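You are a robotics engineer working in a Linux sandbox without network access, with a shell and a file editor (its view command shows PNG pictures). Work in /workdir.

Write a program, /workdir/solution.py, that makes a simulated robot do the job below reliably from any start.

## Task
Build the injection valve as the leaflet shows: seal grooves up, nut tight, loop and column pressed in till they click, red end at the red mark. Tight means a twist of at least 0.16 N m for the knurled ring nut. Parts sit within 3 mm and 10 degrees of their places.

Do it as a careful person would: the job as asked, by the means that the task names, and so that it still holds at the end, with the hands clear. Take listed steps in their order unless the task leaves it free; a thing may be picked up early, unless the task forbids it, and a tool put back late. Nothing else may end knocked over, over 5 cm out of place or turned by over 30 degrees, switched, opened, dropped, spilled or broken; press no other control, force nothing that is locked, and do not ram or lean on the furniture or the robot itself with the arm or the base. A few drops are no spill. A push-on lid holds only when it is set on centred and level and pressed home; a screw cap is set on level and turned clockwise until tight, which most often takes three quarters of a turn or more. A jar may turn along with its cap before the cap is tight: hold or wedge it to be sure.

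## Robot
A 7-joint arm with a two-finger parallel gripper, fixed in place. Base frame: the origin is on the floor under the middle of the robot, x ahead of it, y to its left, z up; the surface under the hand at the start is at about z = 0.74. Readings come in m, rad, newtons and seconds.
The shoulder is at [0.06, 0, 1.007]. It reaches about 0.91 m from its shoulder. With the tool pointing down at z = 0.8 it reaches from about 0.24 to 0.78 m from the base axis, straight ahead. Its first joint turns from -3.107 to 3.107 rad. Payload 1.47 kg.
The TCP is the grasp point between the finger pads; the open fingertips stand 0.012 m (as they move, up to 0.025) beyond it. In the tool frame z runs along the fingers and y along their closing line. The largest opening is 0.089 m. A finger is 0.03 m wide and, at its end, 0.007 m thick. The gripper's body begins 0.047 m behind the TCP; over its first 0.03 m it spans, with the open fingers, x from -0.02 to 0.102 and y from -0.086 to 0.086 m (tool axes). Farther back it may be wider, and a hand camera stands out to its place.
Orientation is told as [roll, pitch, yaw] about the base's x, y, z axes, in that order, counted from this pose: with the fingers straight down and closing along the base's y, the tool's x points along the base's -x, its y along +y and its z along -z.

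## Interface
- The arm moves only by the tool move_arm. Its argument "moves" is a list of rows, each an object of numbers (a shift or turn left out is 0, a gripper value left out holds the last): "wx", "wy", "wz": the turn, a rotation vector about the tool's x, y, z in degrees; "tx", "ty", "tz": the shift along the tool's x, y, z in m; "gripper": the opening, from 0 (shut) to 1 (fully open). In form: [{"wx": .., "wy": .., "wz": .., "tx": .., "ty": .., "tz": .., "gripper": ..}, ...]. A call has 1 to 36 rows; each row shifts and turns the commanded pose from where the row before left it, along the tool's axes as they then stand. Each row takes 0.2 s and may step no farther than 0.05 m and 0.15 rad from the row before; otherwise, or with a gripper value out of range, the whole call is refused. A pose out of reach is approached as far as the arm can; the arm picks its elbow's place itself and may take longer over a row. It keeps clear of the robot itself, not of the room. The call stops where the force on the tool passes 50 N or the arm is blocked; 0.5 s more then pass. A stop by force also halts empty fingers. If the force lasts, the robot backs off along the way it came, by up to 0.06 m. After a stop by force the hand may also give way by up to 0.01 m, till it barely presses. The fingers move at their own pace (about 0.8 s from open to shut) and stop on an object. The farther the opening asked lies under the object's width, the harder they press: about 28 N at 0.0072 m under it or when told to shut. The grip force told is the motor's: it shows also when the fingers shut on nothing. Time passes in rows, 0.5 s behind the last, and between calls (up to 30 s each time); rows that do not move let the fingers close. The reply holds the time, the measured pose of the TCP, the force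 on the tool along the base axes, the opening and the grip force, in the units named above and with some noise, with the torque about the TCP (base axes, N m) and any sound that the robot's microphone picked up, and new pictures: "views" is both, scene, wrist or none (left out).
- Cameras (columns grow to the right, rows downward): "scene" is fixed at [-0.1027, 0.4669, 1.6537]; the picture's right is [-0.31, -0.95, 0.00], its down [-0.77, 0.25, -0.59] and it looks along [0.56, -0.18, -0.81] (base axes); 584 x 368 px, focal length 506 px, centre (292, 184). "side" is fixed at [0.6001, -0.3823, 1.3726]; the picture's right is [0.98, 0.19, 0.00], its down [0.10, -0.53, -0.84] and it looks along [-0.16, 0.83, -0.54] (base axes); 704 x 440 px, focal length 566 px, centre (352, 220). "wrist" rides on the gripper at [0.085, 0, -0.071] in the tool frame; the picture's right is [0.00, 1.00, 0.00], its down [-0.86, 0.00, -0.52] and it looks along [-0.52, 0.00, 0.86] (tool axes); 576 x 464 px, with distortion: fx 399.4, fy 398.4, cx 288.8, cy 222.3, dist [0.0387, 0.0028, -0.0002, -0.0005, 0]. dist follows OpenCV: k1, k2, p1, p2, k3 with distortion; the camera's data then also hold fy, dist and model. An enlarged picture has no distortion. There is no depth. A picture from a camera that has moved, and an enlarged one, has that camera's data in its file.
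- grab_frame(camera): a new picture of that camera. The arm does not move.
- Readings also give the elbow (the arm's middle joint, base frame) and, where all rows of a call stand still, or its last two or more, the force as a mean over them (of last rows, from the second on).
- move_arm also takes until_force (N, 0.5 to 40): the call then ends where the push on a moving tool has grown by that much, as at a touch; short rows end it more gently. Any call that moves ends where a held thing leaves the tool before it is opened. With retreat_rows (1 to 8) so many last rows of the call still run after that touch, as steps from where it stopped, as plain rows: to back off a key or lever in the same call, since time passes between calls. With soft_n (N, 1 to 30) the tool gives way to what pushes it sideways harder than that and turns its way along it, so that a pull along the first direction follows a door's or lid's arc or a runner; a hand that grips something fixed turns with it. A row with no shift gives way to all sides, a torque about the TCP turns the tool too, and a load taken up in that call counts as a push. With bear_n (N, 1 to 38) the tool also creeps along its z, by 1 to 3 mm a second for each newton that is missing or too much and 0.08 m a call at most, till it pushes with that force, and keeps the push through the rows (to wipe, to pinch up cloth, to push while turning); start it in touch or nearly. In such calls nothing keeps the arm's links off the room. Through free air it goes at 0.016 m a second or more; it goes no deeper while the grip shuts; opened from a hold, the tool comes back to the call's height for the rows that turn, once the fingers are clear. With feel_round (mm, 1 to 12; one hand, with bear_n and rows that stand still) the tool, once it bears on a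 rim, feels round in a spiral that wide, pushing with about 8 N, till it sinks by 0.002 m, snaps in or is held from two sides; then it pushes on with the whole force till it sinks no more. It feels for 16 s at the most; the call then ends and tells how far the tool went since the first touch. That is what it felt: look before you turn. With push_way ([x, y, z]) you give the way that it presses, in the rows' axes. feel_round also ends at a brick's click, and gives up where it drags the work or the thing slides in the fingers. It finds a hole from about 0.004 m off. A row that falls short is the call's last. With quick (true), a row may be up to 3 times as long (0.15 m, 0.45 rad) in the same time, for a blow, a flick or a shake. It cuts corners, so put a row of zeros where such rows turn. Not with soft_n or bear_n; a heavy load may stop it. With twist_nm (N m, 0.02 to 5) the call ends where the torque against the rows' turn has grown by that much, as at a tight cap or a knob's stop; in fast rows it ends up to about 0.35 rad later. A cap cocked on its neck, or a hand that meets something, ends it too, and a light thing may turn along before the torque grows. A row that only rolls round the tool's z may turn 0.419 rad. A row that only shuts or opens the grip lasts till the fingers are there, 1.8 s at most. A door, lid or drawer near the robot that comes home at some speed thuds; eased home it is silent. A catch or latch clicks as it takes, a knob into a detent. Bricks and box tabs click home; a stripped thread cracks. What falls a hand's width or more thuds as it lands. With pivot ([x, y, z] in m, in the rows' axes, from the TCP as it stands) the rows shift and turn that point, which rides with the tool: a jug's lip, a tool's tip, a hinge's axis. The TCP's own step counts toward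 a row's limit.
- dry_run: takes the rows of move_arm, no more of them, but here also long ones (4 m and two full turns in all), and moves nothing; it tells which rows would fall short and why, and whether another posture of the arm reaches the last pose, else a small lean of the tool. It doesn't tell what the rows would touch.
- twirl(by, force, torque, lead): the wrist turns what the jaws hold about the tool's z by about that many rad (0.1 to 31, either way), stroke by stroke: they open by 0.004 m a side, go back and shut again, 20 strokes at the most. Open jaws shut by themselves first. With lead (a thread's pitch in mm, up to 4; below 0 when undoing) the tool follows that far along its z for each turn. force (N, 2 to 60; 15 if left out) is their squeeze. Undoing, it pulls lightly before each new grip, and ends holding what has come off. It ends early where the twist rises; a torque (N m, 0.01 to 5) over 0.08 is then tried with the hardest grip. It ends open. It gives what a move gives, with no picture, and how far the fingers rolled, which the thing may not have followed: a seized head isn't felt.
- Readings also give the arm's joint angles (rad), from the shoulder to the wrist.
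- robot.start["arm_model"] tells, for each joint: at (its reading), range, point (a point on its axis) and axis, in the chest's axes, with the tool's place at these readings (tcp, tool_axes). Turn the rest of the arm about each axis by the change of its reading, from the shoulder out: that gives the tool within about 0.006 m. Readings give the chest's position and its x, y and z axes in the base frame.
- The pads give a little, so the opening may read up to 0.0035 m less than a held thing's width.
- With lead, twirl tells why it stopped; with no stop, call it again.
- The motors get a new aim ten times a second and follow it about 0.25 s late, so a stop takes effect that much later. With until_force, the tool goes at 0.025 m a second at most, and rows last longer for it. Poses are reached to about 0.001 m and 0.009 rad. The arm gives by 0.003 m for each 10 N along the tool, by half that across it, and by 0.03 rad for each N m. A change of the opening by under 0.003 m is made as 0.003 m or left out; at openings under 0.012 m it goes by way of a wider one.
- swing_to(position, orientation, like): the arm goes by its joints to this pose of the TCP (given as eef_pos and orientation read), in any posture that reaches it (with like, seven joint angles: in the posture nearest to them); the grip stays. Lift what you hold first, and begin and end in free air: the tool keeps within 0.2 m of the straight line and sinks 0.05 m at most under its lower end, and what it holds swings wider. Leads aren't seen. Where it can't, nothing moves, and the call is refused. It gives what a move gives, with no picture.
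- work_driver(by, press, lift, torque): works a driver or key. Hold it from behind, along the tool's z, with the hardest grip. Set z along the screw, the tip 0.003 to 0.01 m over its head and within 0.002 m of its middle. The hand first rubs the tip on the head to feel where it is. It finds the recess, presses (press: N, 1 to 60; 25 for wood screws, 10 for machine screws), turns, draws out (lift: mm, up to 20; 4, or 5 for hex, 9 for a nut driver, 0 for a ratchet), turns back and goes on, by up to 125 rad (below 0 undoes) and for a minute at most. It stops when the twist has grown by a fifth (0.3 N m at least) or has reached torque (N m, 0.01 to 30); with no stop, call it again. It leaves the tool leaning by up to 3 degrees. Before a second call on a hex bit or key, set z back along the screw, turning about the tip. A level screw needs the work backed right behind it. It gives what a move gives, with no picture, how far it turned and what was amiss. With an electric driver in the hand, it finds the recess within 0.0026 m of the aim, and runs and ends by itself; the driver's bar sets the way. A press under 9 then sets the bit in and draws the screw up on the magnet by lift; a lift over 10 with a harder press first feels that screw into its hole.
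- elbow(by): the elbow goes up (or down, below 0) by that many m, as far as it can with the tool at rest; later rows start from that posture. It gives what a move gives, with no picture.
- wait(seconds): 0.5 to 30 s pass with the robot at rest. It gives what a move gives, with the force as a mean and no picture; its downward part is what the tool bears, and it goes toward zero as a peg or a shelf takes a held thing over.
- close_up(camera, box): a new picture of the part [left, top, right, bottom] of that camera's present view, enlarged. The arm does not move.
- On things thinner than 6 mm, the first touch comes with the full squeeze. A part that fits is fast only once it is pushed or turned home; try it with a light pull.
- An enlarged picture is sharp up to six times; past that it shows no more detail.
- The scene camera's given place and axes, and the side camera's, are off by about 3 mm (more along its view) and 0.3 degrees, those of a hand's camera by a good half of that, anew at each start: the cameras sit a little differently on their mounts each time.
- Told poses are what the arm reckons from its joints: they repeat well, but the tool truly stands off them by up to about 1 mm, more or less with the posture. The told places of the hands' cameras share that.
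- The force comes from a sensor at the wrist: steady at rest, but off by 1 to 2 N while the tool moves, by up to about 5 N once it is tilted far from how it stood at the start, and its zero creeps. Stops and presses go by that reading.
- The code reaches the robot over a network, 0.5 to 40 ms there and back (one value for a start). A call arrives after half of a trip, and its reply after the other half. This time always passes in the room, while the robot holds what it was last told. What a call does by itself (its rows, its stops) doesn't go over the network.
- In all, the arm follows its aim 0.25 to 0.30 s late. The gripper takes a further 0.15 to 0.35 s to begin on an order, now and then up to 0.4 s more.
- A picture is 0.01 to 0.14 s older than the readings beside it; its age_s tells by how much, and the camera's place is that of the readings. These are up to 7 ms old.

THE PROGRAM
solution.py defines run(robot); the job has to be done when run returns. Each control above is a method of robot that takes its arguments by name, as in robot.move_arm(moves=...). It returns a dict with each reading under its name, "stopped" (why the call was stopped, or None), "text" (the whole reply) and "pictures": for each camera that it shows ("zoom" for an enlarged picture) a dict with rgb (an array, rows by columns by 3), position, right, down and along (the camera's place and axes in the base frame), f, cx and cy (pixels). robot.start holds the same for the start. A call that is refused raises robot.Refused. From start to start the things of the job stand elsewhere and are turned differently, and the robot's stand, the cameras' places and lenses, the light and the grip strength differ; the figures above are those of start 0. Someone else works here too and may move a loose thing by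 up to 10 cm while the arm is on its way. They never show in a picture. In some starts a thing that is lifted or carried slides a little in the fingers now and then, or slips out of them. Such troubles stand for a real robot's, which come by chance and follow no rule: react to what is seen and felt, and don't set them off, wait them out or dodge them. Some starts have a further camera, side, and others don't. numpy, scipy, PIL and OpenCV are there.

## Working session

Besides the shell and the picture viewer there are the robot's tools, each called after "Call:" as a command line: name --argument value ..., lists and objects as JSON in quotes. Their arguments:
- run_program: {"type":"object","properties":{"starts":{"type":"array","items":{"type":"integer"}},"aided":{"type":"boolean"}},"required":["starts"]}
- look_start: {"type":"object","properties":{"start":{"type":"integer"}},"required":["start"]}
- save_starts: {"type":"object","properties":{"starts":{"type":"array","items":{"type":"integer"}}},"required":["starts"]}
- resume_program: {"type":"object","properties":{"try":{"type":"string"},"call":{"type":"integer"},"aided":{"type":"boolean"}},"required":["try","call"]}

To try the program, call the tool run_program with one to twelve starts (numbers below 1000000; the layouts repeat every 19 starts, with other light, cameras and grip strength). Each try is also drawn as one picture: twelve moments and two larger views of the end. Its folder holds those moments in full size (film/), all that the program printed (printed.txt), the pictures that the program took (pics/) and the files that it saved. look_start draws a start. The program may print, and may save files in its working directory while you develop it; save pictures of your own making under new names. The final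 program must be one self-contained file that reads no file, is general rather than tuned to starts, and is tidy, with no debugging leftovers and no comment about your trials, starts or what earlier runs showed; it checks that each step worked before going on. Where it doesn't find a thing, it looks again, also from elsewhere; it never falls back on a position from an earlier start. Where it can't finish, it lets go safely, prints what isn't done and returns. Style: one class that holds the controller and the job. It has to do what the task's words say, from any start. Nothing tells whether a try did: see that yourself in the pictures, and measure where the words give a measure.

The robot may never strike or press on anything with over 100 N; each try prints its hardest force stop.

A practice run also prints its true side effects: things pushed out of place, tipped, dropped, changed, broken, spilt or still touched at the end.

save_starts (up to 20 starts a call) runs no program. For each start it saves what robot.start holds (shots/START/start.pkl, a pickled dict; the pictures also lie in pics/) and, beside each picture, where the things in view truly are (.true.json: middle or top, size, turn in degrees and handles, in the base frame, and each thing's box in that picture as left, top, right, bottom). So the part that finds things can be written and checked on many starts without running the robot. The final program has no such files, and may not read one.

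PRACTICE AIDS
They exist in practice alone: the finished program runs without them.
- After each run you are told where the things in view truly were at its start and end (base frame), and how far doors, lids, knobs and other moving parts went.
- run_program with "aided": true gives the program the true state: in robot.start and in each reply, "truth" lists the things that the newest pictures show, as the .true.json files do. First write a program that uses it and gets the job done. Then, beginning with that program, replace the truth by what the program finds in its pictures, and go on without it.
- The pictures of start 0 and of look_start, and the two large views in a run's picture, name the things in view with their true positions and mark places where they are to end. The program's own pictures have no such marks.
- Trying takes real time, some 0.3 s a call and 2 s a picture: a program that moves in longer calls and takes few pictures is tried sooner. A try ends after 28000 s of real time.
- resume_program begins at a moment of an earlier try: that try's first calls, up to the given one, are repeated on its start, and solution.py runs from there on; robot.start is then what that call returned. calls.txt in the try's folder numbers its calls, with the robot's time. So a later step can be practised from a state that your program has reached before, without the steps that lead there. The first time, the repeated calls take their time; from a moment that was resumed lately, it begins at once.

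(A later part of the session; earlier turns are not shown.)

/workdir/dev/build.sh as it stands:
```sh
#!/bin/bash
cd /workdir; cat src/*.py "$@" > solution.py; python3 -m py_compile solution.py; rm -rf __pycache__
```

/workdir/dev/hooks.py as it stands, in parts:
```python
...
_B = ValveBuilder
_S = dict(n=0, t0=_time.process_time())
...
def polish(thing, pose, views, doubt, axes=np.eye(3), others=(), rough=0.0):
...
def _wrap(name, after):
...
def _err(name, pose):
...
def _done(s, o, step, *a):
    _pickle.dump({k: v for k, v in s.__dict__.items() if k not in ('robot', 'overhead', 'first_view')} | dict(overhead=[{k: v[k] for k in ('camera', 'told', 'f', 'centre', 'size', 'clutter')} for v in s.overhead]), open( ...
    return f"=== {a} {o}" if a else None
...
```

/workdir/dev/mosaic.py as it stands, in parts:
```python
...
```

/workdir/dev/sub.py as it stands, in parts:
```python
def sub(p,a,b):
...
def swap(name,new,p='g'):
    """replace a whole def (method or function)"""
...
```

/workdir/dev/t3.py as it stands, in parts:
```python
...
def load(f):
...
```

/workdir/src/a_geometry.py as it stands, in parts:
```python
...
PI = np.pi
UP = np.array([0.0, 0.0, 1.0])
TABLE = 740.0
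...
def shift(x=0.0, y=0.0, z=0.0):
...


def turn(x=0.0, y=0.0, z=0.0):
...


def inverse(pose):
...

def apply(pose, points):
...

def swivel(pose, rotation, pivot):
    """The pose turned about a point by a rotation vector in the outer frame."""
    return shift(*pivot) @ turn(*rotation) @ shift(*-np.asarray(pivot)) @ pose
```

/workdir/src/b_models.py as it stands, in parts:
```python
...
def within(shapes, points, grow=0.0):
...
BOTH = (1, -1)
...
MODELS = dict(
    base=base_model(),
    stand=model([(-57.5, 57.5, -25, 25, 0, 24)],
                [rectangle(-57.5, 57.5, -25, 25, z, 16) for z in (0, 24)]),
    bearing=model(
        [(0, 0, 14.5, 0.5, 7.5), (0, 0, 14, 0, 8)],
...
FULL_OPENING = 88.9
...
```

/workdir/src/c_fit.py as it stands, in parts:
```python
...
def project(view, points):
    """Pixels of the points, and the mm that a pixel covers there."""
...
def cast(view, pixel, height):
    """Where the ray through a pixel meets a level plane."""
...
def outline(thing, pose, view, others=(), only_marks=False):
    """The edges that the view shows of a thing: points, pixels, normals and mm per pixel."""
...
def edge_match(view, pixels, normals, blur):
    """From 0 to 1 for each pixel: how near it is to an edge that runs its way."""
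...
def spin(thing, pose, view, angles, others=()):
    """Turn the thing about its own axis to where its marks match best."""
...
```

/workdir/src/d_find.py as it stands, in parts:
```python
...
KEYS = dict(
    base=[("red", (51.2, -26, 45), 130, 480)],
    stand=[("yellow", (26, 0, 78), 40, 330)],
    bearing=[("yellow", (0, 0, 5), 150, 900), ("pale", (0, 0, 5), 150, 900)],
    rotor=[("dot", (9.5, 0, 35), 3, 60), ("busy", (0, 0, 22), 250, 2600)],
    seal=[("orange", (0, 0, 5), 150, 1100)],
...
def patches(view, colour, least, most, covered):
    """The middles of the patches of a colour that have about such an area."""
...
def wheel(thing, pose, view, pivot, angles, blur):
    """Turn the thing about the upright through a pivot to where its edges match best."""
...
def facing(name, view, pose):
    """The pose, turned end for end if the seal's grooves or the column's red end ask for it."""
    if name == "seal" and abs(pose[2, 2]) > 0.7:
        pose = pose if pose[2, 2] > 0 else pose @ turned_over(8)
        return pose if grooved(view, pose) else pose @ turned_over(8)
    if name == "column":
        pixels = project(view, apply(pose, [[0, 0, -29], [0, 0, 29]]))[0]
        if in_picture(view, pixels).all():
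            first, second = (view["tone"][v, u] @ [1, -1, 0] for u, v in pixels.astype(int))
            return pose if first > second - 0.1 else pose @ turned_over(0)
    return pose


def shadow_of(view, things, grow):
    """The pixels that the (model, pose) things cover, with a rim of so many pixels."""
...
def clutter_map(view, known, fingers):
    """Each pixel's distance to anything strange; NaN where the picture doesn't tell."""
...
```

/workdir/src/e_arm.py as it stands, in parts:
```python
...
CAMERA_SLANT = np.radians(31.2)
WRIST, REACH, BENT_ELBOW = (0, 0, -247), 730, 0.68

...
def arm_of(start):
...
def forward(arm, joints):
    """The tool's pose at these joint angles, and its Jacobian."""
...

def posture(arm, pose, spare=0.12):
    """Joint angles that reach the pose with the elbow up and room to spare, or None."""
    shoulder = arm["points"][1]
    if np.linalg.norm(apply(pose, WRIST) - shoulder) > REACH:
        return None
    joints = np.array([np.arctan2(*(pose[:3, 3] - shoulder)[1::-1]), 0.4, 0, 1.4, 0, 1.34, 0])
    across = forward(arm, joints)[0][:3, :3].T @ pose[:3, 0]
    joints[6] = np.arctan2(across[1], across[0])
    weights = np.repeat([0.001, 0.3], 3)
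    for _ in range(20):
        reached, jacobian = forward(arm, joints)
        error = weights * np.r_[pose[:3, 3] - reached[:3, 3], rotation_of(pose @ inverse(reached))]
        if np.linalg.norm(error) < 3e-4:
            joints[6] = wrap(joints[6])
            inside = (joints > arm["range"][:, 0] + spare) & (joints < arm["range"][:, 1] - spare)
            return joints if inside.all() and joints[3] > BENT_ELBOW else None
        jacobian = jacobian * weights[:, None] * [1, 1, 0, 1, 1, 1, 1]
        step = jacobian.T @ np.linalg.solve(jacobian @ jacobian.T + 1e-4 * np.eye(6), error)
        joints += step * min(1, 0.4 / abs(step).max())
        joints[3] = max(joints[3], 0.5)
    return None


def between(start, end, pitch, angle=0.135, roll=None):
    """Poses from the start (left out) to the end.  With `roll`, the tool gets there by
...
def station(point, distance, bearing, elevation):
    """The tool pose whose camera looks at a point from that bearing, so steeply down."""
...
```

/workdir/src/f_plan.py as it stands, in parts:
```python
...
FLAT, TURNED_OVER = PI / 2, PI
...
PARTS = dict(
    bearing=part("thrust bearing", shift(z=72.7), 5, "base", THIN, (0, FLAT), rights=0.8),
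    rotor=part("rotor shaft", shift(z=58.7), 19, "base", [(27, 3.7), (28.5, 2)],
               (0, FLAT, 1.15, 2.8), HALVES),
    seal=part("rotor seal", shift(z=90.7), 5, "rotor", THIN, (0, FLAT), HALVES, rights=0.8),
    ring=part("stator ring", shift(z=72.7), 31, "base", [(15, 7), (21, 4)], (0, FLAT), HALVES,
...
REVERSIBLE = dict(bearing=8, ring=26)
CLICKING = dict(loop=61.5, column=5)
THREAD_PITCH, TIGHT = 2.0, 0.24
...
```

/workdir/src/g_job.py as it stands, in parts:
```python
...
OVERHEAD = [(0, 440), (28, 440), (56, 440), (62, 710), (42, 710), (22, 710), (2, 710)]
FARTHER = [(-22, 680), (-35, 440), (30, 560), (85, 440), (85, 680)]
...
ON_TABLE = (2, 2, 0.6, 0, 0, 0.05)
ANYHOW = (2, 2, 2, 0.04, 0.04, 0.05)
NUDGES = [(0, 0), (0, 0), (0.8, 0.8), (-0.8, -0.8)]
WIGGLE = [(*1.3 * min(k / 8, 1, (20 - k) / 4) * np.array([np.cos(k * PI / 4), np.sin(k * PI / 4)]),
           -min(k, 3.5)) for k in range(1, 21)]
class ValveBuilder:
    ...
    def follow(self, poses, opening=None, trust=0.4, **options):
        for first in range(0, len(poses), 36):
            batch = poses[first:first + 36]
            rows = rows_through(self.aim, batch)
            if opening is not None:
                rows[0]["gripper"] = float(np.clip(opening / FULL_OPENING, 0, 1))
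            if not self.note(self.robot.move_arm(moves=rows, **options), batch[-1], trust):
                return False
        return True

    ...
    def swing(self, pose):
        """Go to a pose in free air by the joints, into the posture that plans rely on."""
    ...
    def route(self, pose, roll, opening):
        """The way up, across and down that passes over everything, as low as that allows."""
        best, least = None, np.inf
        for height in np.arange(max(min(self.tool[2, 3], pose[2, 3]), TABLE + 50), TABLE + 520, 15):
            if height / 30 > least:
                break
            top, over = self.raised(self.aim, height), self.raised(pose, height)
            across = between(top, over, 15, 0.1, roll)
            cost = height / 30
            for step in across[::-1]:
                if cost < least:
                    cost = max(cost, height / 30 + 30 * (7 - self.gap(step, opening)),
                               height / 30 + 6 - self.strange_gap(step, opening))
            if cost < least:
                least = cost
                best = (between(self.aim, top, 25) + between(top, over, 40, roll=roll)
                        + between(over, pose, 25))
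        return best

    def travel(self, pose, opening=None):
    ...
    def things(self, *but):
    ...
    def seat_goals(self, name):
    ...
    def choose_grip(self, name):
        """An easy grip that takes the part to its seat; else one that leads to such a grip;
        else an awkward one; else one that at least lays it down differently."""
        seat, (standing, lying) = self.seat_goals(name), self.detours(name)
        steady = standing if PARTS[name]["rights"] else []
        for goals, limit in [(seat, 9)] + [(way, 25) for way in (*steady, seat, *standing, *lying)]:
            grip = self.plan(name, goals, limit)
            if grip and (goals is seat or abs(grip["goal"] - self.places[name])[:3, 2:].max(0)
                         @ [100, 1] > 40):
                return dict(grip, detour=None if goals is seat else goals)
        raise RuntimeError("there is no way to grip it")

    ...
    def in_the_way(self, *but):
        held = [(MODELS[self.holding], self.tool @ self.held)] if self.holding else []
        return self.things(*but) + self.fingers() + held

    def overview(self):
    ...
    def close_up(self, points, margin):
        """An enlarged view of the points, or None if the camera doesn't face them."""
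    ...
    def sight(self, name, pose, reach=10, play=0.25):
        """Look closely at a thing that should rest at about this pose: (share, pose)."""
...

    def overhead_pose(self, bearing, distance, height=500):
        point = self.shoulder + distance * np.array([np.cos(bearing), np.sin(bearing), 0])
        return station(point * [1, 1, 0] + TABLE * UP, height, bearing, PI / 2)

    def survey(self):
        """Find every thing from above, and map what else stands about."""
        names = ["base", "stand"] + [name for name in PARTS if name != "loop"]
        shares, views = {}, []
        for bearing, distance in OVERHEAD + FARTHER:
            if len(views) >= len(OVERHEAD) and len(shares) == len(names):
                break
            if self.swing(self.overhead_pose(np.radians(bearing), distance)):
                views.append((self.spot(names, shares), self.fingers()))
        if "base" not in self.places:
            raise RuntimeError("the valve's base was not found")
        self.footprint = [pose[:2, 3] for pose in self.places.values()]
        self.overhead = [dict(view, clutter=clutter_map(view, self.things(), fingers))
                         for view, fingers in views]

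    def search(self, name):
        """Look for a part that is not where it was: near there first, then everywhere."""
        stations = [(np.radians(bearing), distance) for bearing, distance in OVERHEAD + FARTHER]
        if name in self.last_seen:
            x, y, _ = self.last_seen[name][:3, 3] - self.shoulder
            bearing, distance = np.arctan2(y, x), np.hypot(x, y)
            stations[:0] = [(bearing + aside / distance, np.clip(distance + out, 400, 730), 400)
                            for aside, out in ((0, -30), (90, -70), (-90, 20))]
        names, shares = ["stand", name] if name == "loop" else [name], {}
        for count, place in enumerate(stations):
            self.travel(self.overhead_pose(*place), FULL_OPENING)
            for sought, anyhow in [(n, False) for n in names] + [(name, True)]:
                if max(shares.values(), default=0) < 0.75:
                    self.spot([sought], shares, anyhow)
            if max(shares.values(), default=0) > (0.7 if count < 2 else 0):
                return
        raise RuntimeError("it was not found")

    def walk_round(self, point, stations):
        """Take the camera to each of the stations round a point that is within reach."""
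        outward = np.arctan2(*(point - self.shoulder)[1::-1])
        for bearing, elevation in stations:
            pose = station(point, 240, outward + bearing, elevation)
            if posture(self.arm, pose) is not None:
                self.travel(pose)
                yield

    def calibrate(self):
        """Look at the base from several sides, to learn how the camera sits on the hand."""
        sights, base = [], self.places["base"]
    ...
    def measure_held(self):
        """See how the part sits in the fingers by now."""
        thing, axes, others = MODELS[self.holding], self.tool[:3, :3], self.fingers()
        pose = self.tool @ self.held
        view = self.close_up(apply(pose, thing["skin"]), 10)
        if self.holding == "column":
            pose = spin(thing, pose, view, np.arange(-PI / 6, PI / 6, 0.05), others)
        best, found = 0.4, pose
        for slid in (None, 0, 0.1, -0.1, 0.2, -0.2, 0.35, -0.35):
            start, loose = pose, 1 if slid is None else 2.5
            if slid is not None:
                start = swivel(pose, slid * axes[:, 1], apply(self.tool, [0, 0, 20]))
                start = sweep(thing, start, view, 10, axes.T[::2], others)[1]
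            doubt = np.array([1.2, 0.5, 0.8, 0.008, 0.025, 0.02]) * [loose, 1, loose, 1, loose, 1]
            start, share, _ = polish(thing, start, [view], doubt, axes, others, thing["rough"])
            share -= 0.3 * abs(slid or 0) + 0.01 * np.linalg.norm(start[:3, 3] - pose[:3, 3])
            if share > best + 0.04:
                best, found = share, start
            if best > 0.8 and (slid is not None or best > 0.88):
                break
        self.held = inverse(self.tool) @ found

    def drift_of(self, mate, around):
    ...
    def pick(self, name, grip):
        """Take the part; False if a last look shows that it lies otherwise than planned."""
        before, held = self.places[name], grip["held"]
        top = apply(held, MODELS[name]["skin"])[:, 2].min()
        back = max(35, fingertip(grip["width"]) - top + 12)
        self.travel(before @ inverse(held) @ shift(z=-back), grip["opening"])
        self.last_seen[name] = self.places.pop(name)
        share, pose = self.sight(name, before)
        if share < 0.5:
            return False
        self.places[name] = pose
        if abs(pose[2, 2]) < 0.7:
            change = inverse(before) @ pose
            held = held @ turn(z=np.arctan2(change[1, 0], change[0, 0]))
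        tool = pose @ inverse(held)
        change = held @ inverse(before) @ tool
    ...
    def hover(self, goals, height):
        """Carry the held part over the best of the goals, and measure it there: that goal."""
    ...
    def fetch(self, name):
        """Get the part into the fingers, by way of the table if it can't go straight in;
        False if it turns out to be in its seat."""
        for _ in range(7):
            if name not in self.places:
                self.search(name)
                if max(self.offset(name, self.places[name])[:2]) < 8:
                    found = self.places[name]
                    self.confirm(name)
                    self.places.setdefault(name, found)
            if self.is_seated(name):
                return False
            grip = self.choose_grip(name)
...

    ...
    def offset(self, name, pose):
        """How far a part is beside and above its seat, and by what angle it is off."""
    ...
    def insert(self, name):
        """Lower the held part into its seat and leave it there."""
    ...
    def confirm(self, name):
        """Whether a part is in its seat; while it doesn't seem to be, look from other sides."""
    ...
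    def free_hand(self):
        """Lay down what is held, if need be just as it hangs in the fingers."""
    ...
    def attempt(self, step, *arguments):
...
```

```bash
cd /workdir/runs/023_start10 && grep -n " ring " log.txt | grep "   o" | head -8 | cut -c1-110; a=$(sed -n '/=== (.seal/,$p' log.txt | grep -m3 "   o.* ring" | awk '{printf "o%03d_ring.jpg ", substr($1,2)}'); cd ../023_start18; grep " stator " log.txt | grep "   o" | sed -n 2,24p | cut -c1-90; cd ../023_start10;  python3 ../../dev/mosaic.py /tmp/m.jpg 2 600 $(echo $a | cut -d' ' -f1,2) ../023_start18/film/11* ../023_start18/$(cd ../023_start18; ls o*stator.jpg | tail -1)
```

```text
17:   o17 ring 0.98 n211 [815.1 321.5 739.1] y162.0 t0.0 d[ 0.4 -0.3 -0.9]
87:   o53 ring 0.95 n183 [816.2 322.2 740. ] y161.7 t0.0 d[0.1 0.1 0.9]
90:   o54 ring 0.18 n36 [560.5 154.2 852.8] y89.9 t0.5 d[ 0.   0.2 -0.2]
91:   o55 ring 0.81 n168 [560.1 155.8 852.3] y90.2 t1.2 d[ 1.8 -0.3  3.4]
92:   o56 ring 0.35 n74 [561.6 153.7 855.4] y90.2 t5.0 d[-0.1  0.9 -1.1]
93:   o57 ring 0.29 n54 [556.2 158.5 847.6] y90.0 t6.4 d[-0.   0.3  0.2]
94:   o58 ring 0.26 n55 [562.7 151.9 844.6] y89.6 t11.7 d[ 0.5 -0.3  0.1]
95:   o59 ring 0.30 n57 [554.2 160.2 846.2] y89.4 t11.6 d[-0.2  0.2 -0.5]
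   o13 stator 0.78 n203 [643.8 148.2 740.8] y81.0 t0.0 d[-0.4  0.2  0.8]
   o20 stator 0.75 n210 [642.4 148.8 740.8] y81.1 t0.0 d[0.1 0.2 0.8]
   o22 stator 0.79 n207 [642.3 149.  740.8] y-98.8 t0.0 d[ 0.2 -0.3  0.8]
   o61 stator 0.83 n206 [641.4 150.4 739.6] y-98.8 t0.0 d[-0.7 -0.2 -1.2]
   o62 stator 0.20 n57 [576.9  15.9 740.1] y-80.0 t0.0 d[-0.2  0.4  0.1]
   o63 stator 0.27 n37 [576.1  21.7 762. ] y49.8 t0.0 d[ 0.1  0.2 -0. ]
   o64 stator 0.19 n48 [571.   22.6 740.1] y-131.1 t0.0 d[-0.4  0.3  0.1]
   o65 stator 0.26 n38 [578.3  29.8 762.4] y52.3 t70.9 d[-0.  -0.2 -0.1]
   o66 stator 0.25 n39 [570.9  28.7 762.4] y41.8 t71.3 d[ 0.  -0.1 -0.2]
   o67 stator 0.24 n32 [580.  -15.2 762. ] y-124.8 t72.5 d[-0.9 -0.2 -0.5]
   o68 stator 0.20 n37 [576.6  17.2 740. ] y53.1 t0.0 d[-0.1  0.3 -0. ]
   o69 stator 0.31 n38 [577.3  20.7 762.1] y57.1 t0.0 d[-0.  -0.1  0.1]
   o70 stator 0.18 n47 [575.   16.4 739.8] y15.6 t0.0 d[ 0.1  0.  -0.2]
   o71 stator 0.21 n32 [583.5  25.7 761.9] y-125.9 t72.1 d[-0.2  0.5 -0.7]
   o72 stator 0.21 n49 [572.7  24.6 740. ] y-124.6 t0.0 d[-0.2  0.1 -0. ]
   o73 stator 0.40 n40 [575.7  18.4 762. ] y61.1 t0.0 d[ 0.  -0.1  0. ]
   o74 stator 0.19 n43 [572.7  24.6 740. ] y55.2 t0.0 d[-0.2  0.1 -0. ]
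   o75 stator 0.42 n44 [510.3 245.4 812.9] y89.5 t1.6 d[-0.3  0.2 -0.1]
   o76 stator 0.21 n33 [570.3  14.6 763.3] y57.4 t71.2 d[-0.1  0.2  0.7]
   o77 stator 0.26 n45 [505.7 242.2 808. ] y71.2 t70.8 d[-0.   0.   0.5]
   o78 stator 0.32 n44 [575.1  21.4 762.1] y53.3 t0.0 d[0.2 0.2 0.1]
   o79 stator 0.18 n46 [572.9  21.8 740. ] y55.5 t0.0 d[-0.3  0.2  0. ]
   o80 stator 0.23 n36 [567.5  25.1 762.8] y62.4 t71.1 d[-0.  -0.2  0.2]
```

View /tmp/m.jpg

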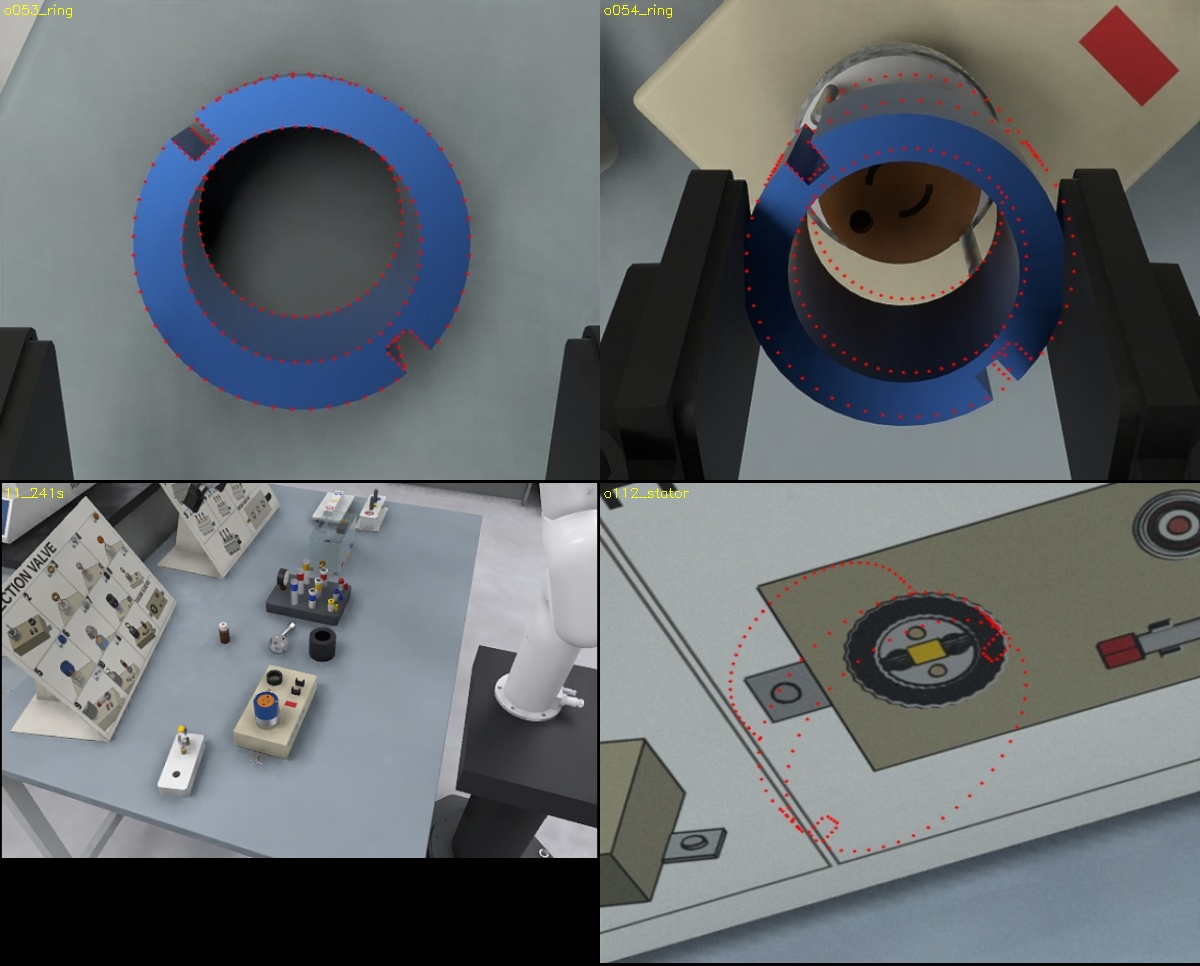

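```bash
cd /workdir && cat dev/lib.py | head -40; python3 - <<'EOF'
import sys,pickle; sys.path.insert(0,'/workdir/dev')
from lib import *
st=pickle.load(open('shots/13/start.pkl','rb')); arm=arm_of(st)
print(np.round(arm['range'],2).tolist())
for e in (0.9,0.8,0.68,0.6,0.5,0.4,0.3,0.2):
    j=np.array([0,0.8,0,e,0,1.2,0]); p=forward(arm,j)[0]
    print(e, np.linalg.norm(apply(p,WRIST)-arm['points'][1]).round(1), end=' | ')
print()
for q in (0.6,0.9,1.2,1.5):
    j=np.array([0,0.8,0,0.68,0,q,0]); p=forward(arm,j)[0]
    print(q, np.linalg.norm(apply(p,WRIST)-arm['points'][1]).round(1), end=' | ')
EOF
```

```text
import sys,glob,pickle,json,time,os
sys.path.insert(0,'/workdir/dev')
from mosaic import mosaic
exec(''.join(open(f).read() for f in sorted(glob.glob('/workdir/src/*.py'))))
def loadv(f,mount=np.eye(4)):
    if f.endswith('.png'):
        p=json.load(open(f[:-4]+'.json')); p['rgb']=cv2.imread(f)[:,:,::-1]; return view_of(p,mount)
    return view_of(list(pickle.load(open(f,'rb'))['pictures'].values())[0],mount)
def overlay(view,things,S=1,others=()):
    im=cv2.resize(view['rgb'][:,:,::-1],None,fx=S,fy=S)
    for th,pose in things:
        for u,v in outline(th,pose,view,others)[1]: cv2.circle(im,(int((u*S-.5)*16),int((v*S-.5)*16)),16,(0,0,255),-1,cv2.LINE_AA,4)
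    return im
def yaw(p): return np.degrees(np.arctan2(p[1,0],p[0,0]))
np.set_printoptions(suppress=True,precision=2,linewidth=200)
[[-3.05, 3.05], [-2.02, 2.06], [-3.05, 3.05], [-0.05, 3.16], [-3.05, 3.05], [-1.66, 3.11], [-3.05, 3.05]]
0.9 704.4 | 0.8 711.8 | 0.68 718.4 | 0.6 721.3 | 0.5 723.5 | 0.4 723.9 | 0.3 722.5 | 0.2 719.4 | 
0.6 705.6 | 0.9 714.9 | 1.2 718.4 | 1.5 715.7 | 
```

```bash
cd /workdir && cat > /tmp/e3.py <<'EOF'
import sys; sys.path.insert(0,'/workdir/dev')
from sub import *
sub('e','joints[3] > BENT_ELBOW else None','joints[3] > BENT_ELBOW + spare else None')
sub('e','(0, 0, -247), 730, 0.68','(0, 0, -247), 725, 0.66')
sub('e','def posture(arm, pose, spare=0.12):','def posture(arm, pose, spare=0.05):')
# ---- fitting
swap('sweep','''
def sweep(thing, pose, view, reach, axes=np.eye(3)[:2], others=(), blur=0.45):
    """Slide the thing along two axes to where its edges match best: (score, pose)."""
    points, pixels, normals, scale = outline(thing, pose, view, others)
    if len(points) < 15:
        return 0.0, pose
    pick = slice(None, None, 1 + len(points) // 200)
    points, pixels, normals, scale = points[pick], pixels[pick], normals[pick], scale[pick]
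    rates = np.stack([project(view, points + axis)[0] - pixels for axis in axes])
    best, pitch = np.zeros(2), max(1.5 * blur, reach / 16)
    for span, step in ((reach, pitch), (pitch, pitch / 3)):
        ticks = np.arange(-round(span / step), round(span / step) + 1) * step
        moves = best + np.stack(np.meshgrid(ticks, ticks), -1).reshape(-1, 2)
        scores = edge_match(view, pixels + np.tensordot(moves, rates, 1), normals,
                            np.maximum(max(0.7 * step, blur) / scale, 1.0)).mean(1)
        best = moves[scores.argmax()]
    return scores.max(), shift(*best @ axes) @ pose


def tumble(thing, pose, view, others):
    """Tip the thing this way and that for as long as its edges match better."""
    for step, blur in ((0.16, 1.0), (0.08, 0.6), (0.04, 0.4)):
        score, pose = sweep(thing, pose, view, 4, others=others, blur=blur)
        for _ in range(4):
            middle = apply(pose, thing["middle"])
            best = max((sweep(thing, swivel(pose, s * step * axis, middle), view, 3,
                              others=others, blur=blur)
                        for axis in pose[:3, :3].T for s in BOTH), key=first)
            if best[0] <= score:
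                break
            score, pose = best
    return score, pose
''','c')
sub('a','''def swivel(''','''def first(pair):
    return pair[0]


def swivel(''')
sub('g','''        for first in range(0, len(poses), 36):
            batch = poses[first:first + 36]''','''        for begin in range(0, len(poses), 36):
            batch = poses[begin:begin + 36]''')
sub('d','''            first, second = (view["tone"][v, u] @ [1, -1, 0] for u, v in pixels.astype(int))
            return pose if first > second - 0.1 else''','''            redness = [view["tone"][v, u] @ [1, -1, 0] for u, v in pixels.astype(int)]
            return pose if redness[0] > redness[1] - 0.1 else''')
swap('resting','''
@functools.lru_cache(None)
def resting(name, tilt):
    """The thing lying on the plane z = 0 with its axis tipped by that angle."""
    pose = turn(y=tilt) @ turn(z=PI / 2)
    return shift(z=-apply(pose, MODELS[name]["skin"])[:, 2].min()) @ pose
''','d')
swap('guesses','''
def guesses(name, tilt, view, key, point, blur=0.45):
    """(score, pose) for the ways in which the thing can lie at that tilt with one of its
    keys at the point.  A small patch tells the key's place closely, a large one roughly."""
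    thing, rest = MODELS[name], resting(name, tilt)
    pose = shift(*point - apply(rest, key[1])) @ rest
    if key[3] < 500:
        pose = wheel(thing, pose, view, point, np.arange(0, 2 * PI, 0.05), 2.0)
        return [sweep(thing, pose, view, 4, blur=blur)]
    return [sweep(thing, swivel(pose, angle * UP, point), view, 10, blur=blur)
            for angle in np.linspace(0, 2 * PI, 1 + int(20 * abs(np.sin(tilt))), endpoint=False)]


def distinct(found, least):
    """The poses among (score, pose) that score enough, the best first, without near doubles."""
    kept = []
    for score, pose in sorted(found, key=first, reverse=True):
        ends = apply(pose, [[0, 0, 0], [0, 0, 30]])
        if score >= least and all(abs(ends - before).max() > 8 for before in kept):
            kept.append(ends)
            yield pose


def unchanged(view, before):
    """The pixels that look as they did in an earlier view from about the same place."""
    corners = np.array([[0, 0], [1, 0], [1, 1], [0, 1]]) * view["size"]
    were = project(before, np.stack([cast(view, corner, TABLE) for corner in corners]))[0]
    warp = cv2.getPerspectiveTransform(*((p - 0.5).astype(np.float32) for p in (were, corners)))
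    old = cv2.warpPerspective(before["tone"], warp, tuple(view["size"].tolist()))
    low, high = (f(old, np.ones((3, 3))) for f in (cv2.erode, cv2.dilate))
    changed = (np.maximum(low - view["tone"], view["tone"] - high).max(2) > 0.045).astype(np.uint8)
    changed = cv2.morphologyEx(changed, cv2.MORPH_OPEN, np.ones((2, 2)))
    return cv2.dilate(changed, np.ones((11, 11))) == 0
''','d')
# ---- job
swap('landing','''
    def landing(self, name, tilt, key, view, pixel):
        """Where a key that is seen at the pixel is, if its thing lies at that tilt on whatever
        is under it; None if that is out of reach."""
        height = apply(resting(name, tilt), key[1])[2]
        ray = np.stack([cast(view, pixel, TABLE + height + level) for level in range(130, -1, -1)])
        hit = np.zeros(len(ray), bool)
        for thing, pose in self.things(name):
            hit |= within(thing["solid"], apply(inverse(pose), ray - (height - 0.4) * UP), -0.1)
        point = ray[max(hit.argmax() - 1, 0)] if hit.any() else ray[-1]
        return point if 200 < np.linalg.norm((point - self.shoulder)[:2]) < 930 else None

    def leads(self, name, view, ignored=False):
        """(key, pixel) for the patches of a thing's colours that no other loose part explains."""
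        loose = self.things(name, "base", "stand", "loop")
        covered = shadow_of(view, self.fingers() + loose, 2) | ignored
        return [(key, pixel) for key in KEYS[name]
                for pixel in patches(view, key[0], *key[2:], covered)]
''')
swap('spot','''
    def spot(self, name, view, leads):
        """(share, pose) of the best find of a thing that rests on the table as it usually does."""
        tilt, found, best = PARTS[name]["tilts"][0] if name in PARTS else 0, [], (0.0, None)
        for key, pixel in leads:
            point = self.landing(name, tilt, key, view, pixel)
            if point is not None and point[2] < TABLE + apply(resting(name, tilt), key[1])[2] + 1:
                found += guesses(name, tilt, view, key, point)
        for pose in itertools.islice(distinct(found, 0.47), 2):
            if best[0] < 0.8:
                best = max(best, self.sight(name, pose, 6, PI / 2), key=first)
        return best

    def make_out(self, name, key, view, pixel):
        """(share, pose) of a part that may lie in any way, with that key at the pixel."""
        thing, others, found = MODELS[name], self.in_the_way(name), []
        tilts = [*PARTS[name]["tilts"], *np.arange(0.3, FLAT if name in FLAT_RINGS else PI, 0.3)]
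        points = [self.landing(name, tilt, key, view, pixel) for tilt in tilts]
        if any(point is None for point in points):
            return 0.0, None
        room = np.linalg.norm(thing["skin"] - key[1], axis=1).max()
        view = self.close_up(np.stack(points), room + 8)
        for tilt, point in zip(tilts, points):
            found += guesses(name, tilt, view, key, point, 1.0)
        best = 0.0, None
        for pose in itertools.islice(distinct(found, 0.35), 8):
            if best[0] < 0.8:
                pose = tumble(thing, pose, view, others)[1]
                best = max(best, self.refine(name, pose, [view], PI / 2, UNSURE), key=first)
        return best

    def pin_down(self, name, pose):
        """Fit a part in two views together, which tells its height and unmasks look-alikes."""
        thing, middle = MODELS[name], apply(pose, MODELS[name]["middle"])
        views = [self.close_up(apply(pose, thing["skin"]), 8)]
        ray = middle - views[0]["camera"][:3, 3]
        side = np.sign(np.cross(middle - self.shoulder, ray)[2])
        self.travel(self.above(middle, 150 * side))
        views.append(self.close_up(apply(pose, thing["skin"]), 16))
        if views[1] is not None:
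            axes = [ray / np.linalg.norm(ray), 0.1 * views[1]["camera"][:3, 1]]
            pose = sweep(thing, pose, views[1], 25, axes, self.in_the_way(name))[1]
            share, pose = self.refine(name, pose, views, 0.3, ANYHOW)
            if share > 0.58:
                self.places[name] = pose
        return name in self.places
''')
swap('overhead_pose','''
    def overhead_pose(self, bearing, distance, height=500):
        point = self.shoulder + distance * np.array([np.cos(bearing), np.sin(bearing), 0])
        return station(point * [1, 1, 0] + TABLE * UP, height, bearing, PI / 2)

    def above(self, point, aside):
        """An overhead station that far to the left of a point."""
        x, y, _ = point - self.shoulder
        distance = np.clip(np.hypot(x, y) - 30, 400, 720)
        return self.overhead_pose(np.arctan2(y, x) + aside / distance, distance, 400)
''')
swap('survey','''
    def survey(self):
        """Find every thing from above, and map what else stands about."""
        shares, views = {name: 0.55 for name in KEYS if name != "loop"}, []
        for bearing, distance in OVERHEAD + FARTHER:
            if len(views) >= len(OVERHEAD) and len(self.places) == len(KEYS):
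                break
            pose = self.overhead_pose(np.radians(bearing), distance)
            if not self.swing(pose):
                continue
            view = dict(self.overview(), station=pose)
            views.append((view, self.fingers()))
            for name in [name for name in shares if shares[name] < 0.8]:
                share, pose = self.spot(name, view, self.leads(name, view))
                if share > shares[name]:
                    shares[name], self.places[name] = share, pose
            if "stand" in self.places:
                self.places["loop"] = self.places["stand"] @ LOOP_IN_STAND
        if "base" not in self.places:
            raise RuntimeError("the valve's base was not found")
        self.footprint = [pose[:2, 3] for pose in self.places.values()]
        for view, fingers in views:
            self.overhead.append(dict(view, clutter=clutter_map(view, self.things(), fingers)))
            view["tone"][shadow_of(view, self.things("base"), 2)] = 0
''')
swap('search','''
    def search(self, name):
        """Look for a part that is not where it was: first where the table has changed since
        the survey, beginning near its last place, and then everywhere."""
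        near = self.last_seen.get(name, self.places["base"])[:3, 3]
        stations = [(view["station"], view) for view in sorted(
            self.overhead, key=lambda view: np.linalg.norm(view["camera"][:3, 3] - near))]
        stations += [(self.above(near, aside), None) for aside in (0, 130, -130)]
        stations += [(self.overhead_pose(np.radians(b), d), None) for b, d in FARTHER + OVERHEAD]
        for pose, before in stations:
            if posture(self.arm, pose) is None:
                continue
            self.travel(pose, FULL_OPENING)
            view = self.overview()
            ignored = before is not None and unchanged(view, before)
            if name == "loop":
                share, pose = self.spot("stand", view, self.leads("stand", view, ignored))
                if share > 0.7:
                    self.places.update(stand=pose, loop=pose @ LOOP_IN_STAND)
                    return
            leads = self.leads(name, view, ignored)
            best = self.spot(name, view, leads)
            for key, pixel in [lead for lead in leads if lead[0][0] != "dot"][:8]:
                if best[0] < 0.75:
                    best = max(best, self.make_out(name, key, view, pixel), key=first)
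            if best[0] > 0.55 and self.pin_down(name, best[1]):
                return
        raise RuntimeError("it was not found")
''')
swap('fit','''
    def refine(self, name, pose, views, play, doubt):
        """(share, pose) of a thing that is nearly there, but may be spun by up to `play`."""
        thing, others = MODELS[name], self.in_the_way(name)
        play = min(play, {"column": PI / 6, "loop": 0.3}.get(name, PI / 2))
        if len(thing["marks"]) and play:
            pose = spin(thing, pose, views[0], np.arange(-play, play, 0.045), others)
        pose, share, _ = polish(thing, pose, views, doubt, others=others, rough=thing["rough"])
        return share, facing(name, views[0], pose)

    def fit(self, name, pose, view, reach, play, doubt):
        """Fit a resting thing that may be off by `reach` and turned by `play`: (share, pose)."""
        thing, others = MODELS[name], self.in_the_way(name)
        pose = sweep(thing, pose, view, reach, others=others)[1]
        if abs(pose[2, 2]) < 0.97 or name in ("base", "stand"):
            pose = wheel(thing, pose, view, apply(pose, thing["middle"]),
                         np.arange(-0.2, 0.201, 0.01), 0.8)
            pose = sweep(thing, pose, view, 3, others=others)[1]
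            play = PI / 2
        return self.refine(name, pose, [view], play, doubt)
''')
sub('g','''ANYHOW = (2, 2, 2, 0.04, 0.04, 0.05)
''','''ANYHOW = (2, 2, 2, 0.04, 0.04, 0.05)
UNSURE = (3, 3, 7, 0.05, 0.05, 0.05)
''')
sub('f','''CLICKING =''','''FLAT_RINGS = ("bearing", "seal", "ring")
LOOP_IN_STAND = shift(26, 0, 17)
CLICKING =''')
sub('g','''                if max(self.offset(name, self.places[name])[:2]) < 8:
                    found = self.places[name]
                    self.confirm(name)
                    self.places.setdefault(name, found)
''','')
sub('g','''        self.held = inverse(self.tool) @ found
''','''        if PARTS[self.holding]["turns"]:
            share, spun = self.refine(self.holding, found, [view], 0.35, [0.3] * 3 + [0.01] * 3)
            found = spun if share > best - 0.02 else found
        self.held = inverse(self.tool) @ found
''')
sub('g','''        held = [(MODELS[self.holding], self.tool @ self.held)] if self.holding else []
        return self.things(*but) + self.fingers() + held''','''        things = self.things(*but) + self.fingers()
        if self.holding not in (None, *but):
            things.append((MODELS[self.holding], self.tool @ self.held))
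        return things''')
sub('g','''        raise RuntimeError("there is no way to grip it")''','''        self.last_seen[name] = self.places.pop(name)
        raise RuntimeError("there is no way to grip it")''')
sub('g','''between(top, over, 40, roll=roll)''','''between(top, over, pitch, roll=roll)''')
sub('g','''        best, least = None, np.inf
        for height in''','''        best, least, pitch = None, np.inf, 25 if self.holding else 40
        for height in''')
EOF
python3 /tmp/e3.py && cat > dev/p_drop.py <<'EOF'

# ======== dev: forced drops
_R = np.random.default_rng(int(abs(1e6 * 1)))
_follow = _B.follow
def _drop_follow(self, poses, opening=None, trust=0.4, **o):
    if _S.get('drop') and self.holding and trust == 0.7 and len(poses) > 3:
        _S['drop'] = False
        k = int(_R.integers(1, len(poses)))
        _follow(self, poses[:max(k - 2, 0)] or [self.aim], None, trust)
        print(f"[{self.reading['t']:.0f}] FORCED DROP {self.holding} {k}/{len(poses)}")
        _follow(self, poses[max(k - 2, 0):k + 2], self.held_width + 14, trust)
        self.last_seen[self.holding], self.holding = self.tool @ self.held, None
        raise RuntimeError("forced drop")
    return _follow(self, poses, opening, trust, **o)
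_B.follow = _drop_follow
_mo = _B.make_out
def _make_out(self, name, key, view, pixel):
    t = _time.process_time(); out = _mo(self, name, key, view, pixel)
    print(f"   make_out {name} {key[0]} {pixel.round()} {out[0]:.2f} cpu{_time.process_time()-t:.0f}" + (_err(name, out[1]) if out[1] is not None else ''))
    return out
_B.make_out = _make_out
_wrap('pin_down', lambda s, o, n, p: f"{n} {o} from" + _err(n, p))
EOF
cat > dev/p_drop1.py <<'EOF'
def _build(self):
    global _R
    _R = np.random.default_rng(int(abs(self.robot.start['eef_pos'][0] * 1e5)) + SEED)
    self.survey(); self.calibrate()
    bad = set()
    for name in list(_R.permutation(list(PARTS))) + list(_R.permutation(list(PARTS))):
        name = str(name)
        if name in bad: continue
        def carry(name):
            self.fetch(name); _S['drop'] = True
            self.hover(self.seat_goals(name), PARTS[name]['entry'] + 9)
        def regain(name):
            if self.holding or self.fetch(name):
                self.free_hand()
        self.attempt(carry, name); _S['drop'] = False
        for k in range(3):
            if self.attempt(regain, name): break
        else:
            bad.add(name); self.attempt(self.free_hand)
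        if self.reading['t'] > 1500: break
    print('bad', bad)
_B.build = _build
SEED = 1
EOF
sed -i "s/for k in ('camera', 'told', 'f', 'centre', 'size', 'clutter')/for k in ('camera', 'told', 'f', 'centre', 'size', 'clutter', 'station')/" dev/hooks.py
dev/build.sh dev/hooks.py dev/p_drop.py dev/p_drop1.py
```

```text
(no output)
```

Call:
run_program --starts '[13]' --aided true

```text
start 13: the program crashed; ended at 952 s after 715 calls; force stops 2, the hardest at 63 N; side effects: none; picture: runs/024_start13/film.png
truly, at the start (base frame, m): thrust bearing middle [0.493, 0.594, 0.744], turned 138.0 degrees; rotor shaft middle [0.554, 0.52, 0.759], turned 163.0 degrees; rotor seal middle [0.291, 0.548, 0.744], turned -11.0 degrees; stator ring middle [0.37, 0.332, 0.753], turned -21.0 degrees; stator middle [0.483, 0.285, 0.751], turned 47.0 degrees; waste vial middle [0.596, 0.34, 0.764], turned -101.0 degrees; knurled ring nut middle [0.526, 0.216, 0.765], turned -147.0 degrees; sample loop middle [0.426, 0.57, 0.788], turned -33.0 degrees; trap column middle [0.548, 0.352, 0.747], turned 40.0 degrees; valve parts stand middle [0.405, 0.583, 0.752], turned -33.0 degrees
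truly, at the end (base frame, m): thrust bearing middle [0.549, 0.662, 0.754], turned 43.0 degrees; rotor shaft middle [0.541, 0.193, 0.751], turned 127.0 degrees; rotor seal middle [0.526, 0.324, 0.744], turned 144.0 degrees; stator ring middle [0.471, 0.261, 0.753], turned -55.0 degrees; stator middle [0.322, 0.326, 0.751], turned 89.0 degrees; waste vial middle [0.504, 0.196, 0.752], turned 132.0 degrees; knurled ring nut middle [0.494, 0.308, 0.767], turned 40.0 degrees; sample loop middle [0.38, 0.541, 0.757], turned 109.0 degrees; trap column middle [0.532, 0.229, 0.747], turned 16.0 degrees; yellow stopcock middle [0.644, 0.197, 0.775], turned -45.0 degrees; blue stopcock middle [0.675, 0.166, 0.775], turned -45.0 degrees
Traceback (most recent call last):
  File "solution.py", line 1720, in run
    try: _run(_Spy(robot))
         ~~~~^^^^^^^^^^^^^
  File "solution.py", line 1636, in run
    ValveBuilder(robot).build()
    ~~~~~~~~~~~~~~~~~~~~~~~~~^^
  File "solution.py", line 1761, in _build
    if self.attempt(regain, name): break
       ~~~~~~~~~~~~^^^^^^^^^^^^^^
  File "solution.py", line 1667, in new
    out = old(self, *a, **k)
  File "solution.py", line 1614, in attempt
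    step(*arguments)
    ~~~~^^^^^^^^^^^^
  File "solution.py", line 1757, in regain
    if self.holding or self.fetch(name):
                       ~~~~~~~~~~^^^^^^
  File "solution.py", line 1459, in fetch
    self.search(name)
    ~~~~~~~~~~~^^^^^^
  File "solution.py", line 1667, in new
    out = old(self, *a, **k)
  File "solution.py", line 1328, in search
    if best[0] > 0.55 and self.pin_down(name, best[1]):
                          ~~~~~~~~~~~~~^^^^^^^^^^^^^^^
  File "solution.py", line 1667, in new
    out = old(self, *a, **k)
  File "solution.py", line 1258, in pin_down
    ray = middle - views[0]["camera"][:3, 3]
                   ~~~~~~~~^^^^^^^^^^
TypeError: 'NoneType' object is not subscriptable
```

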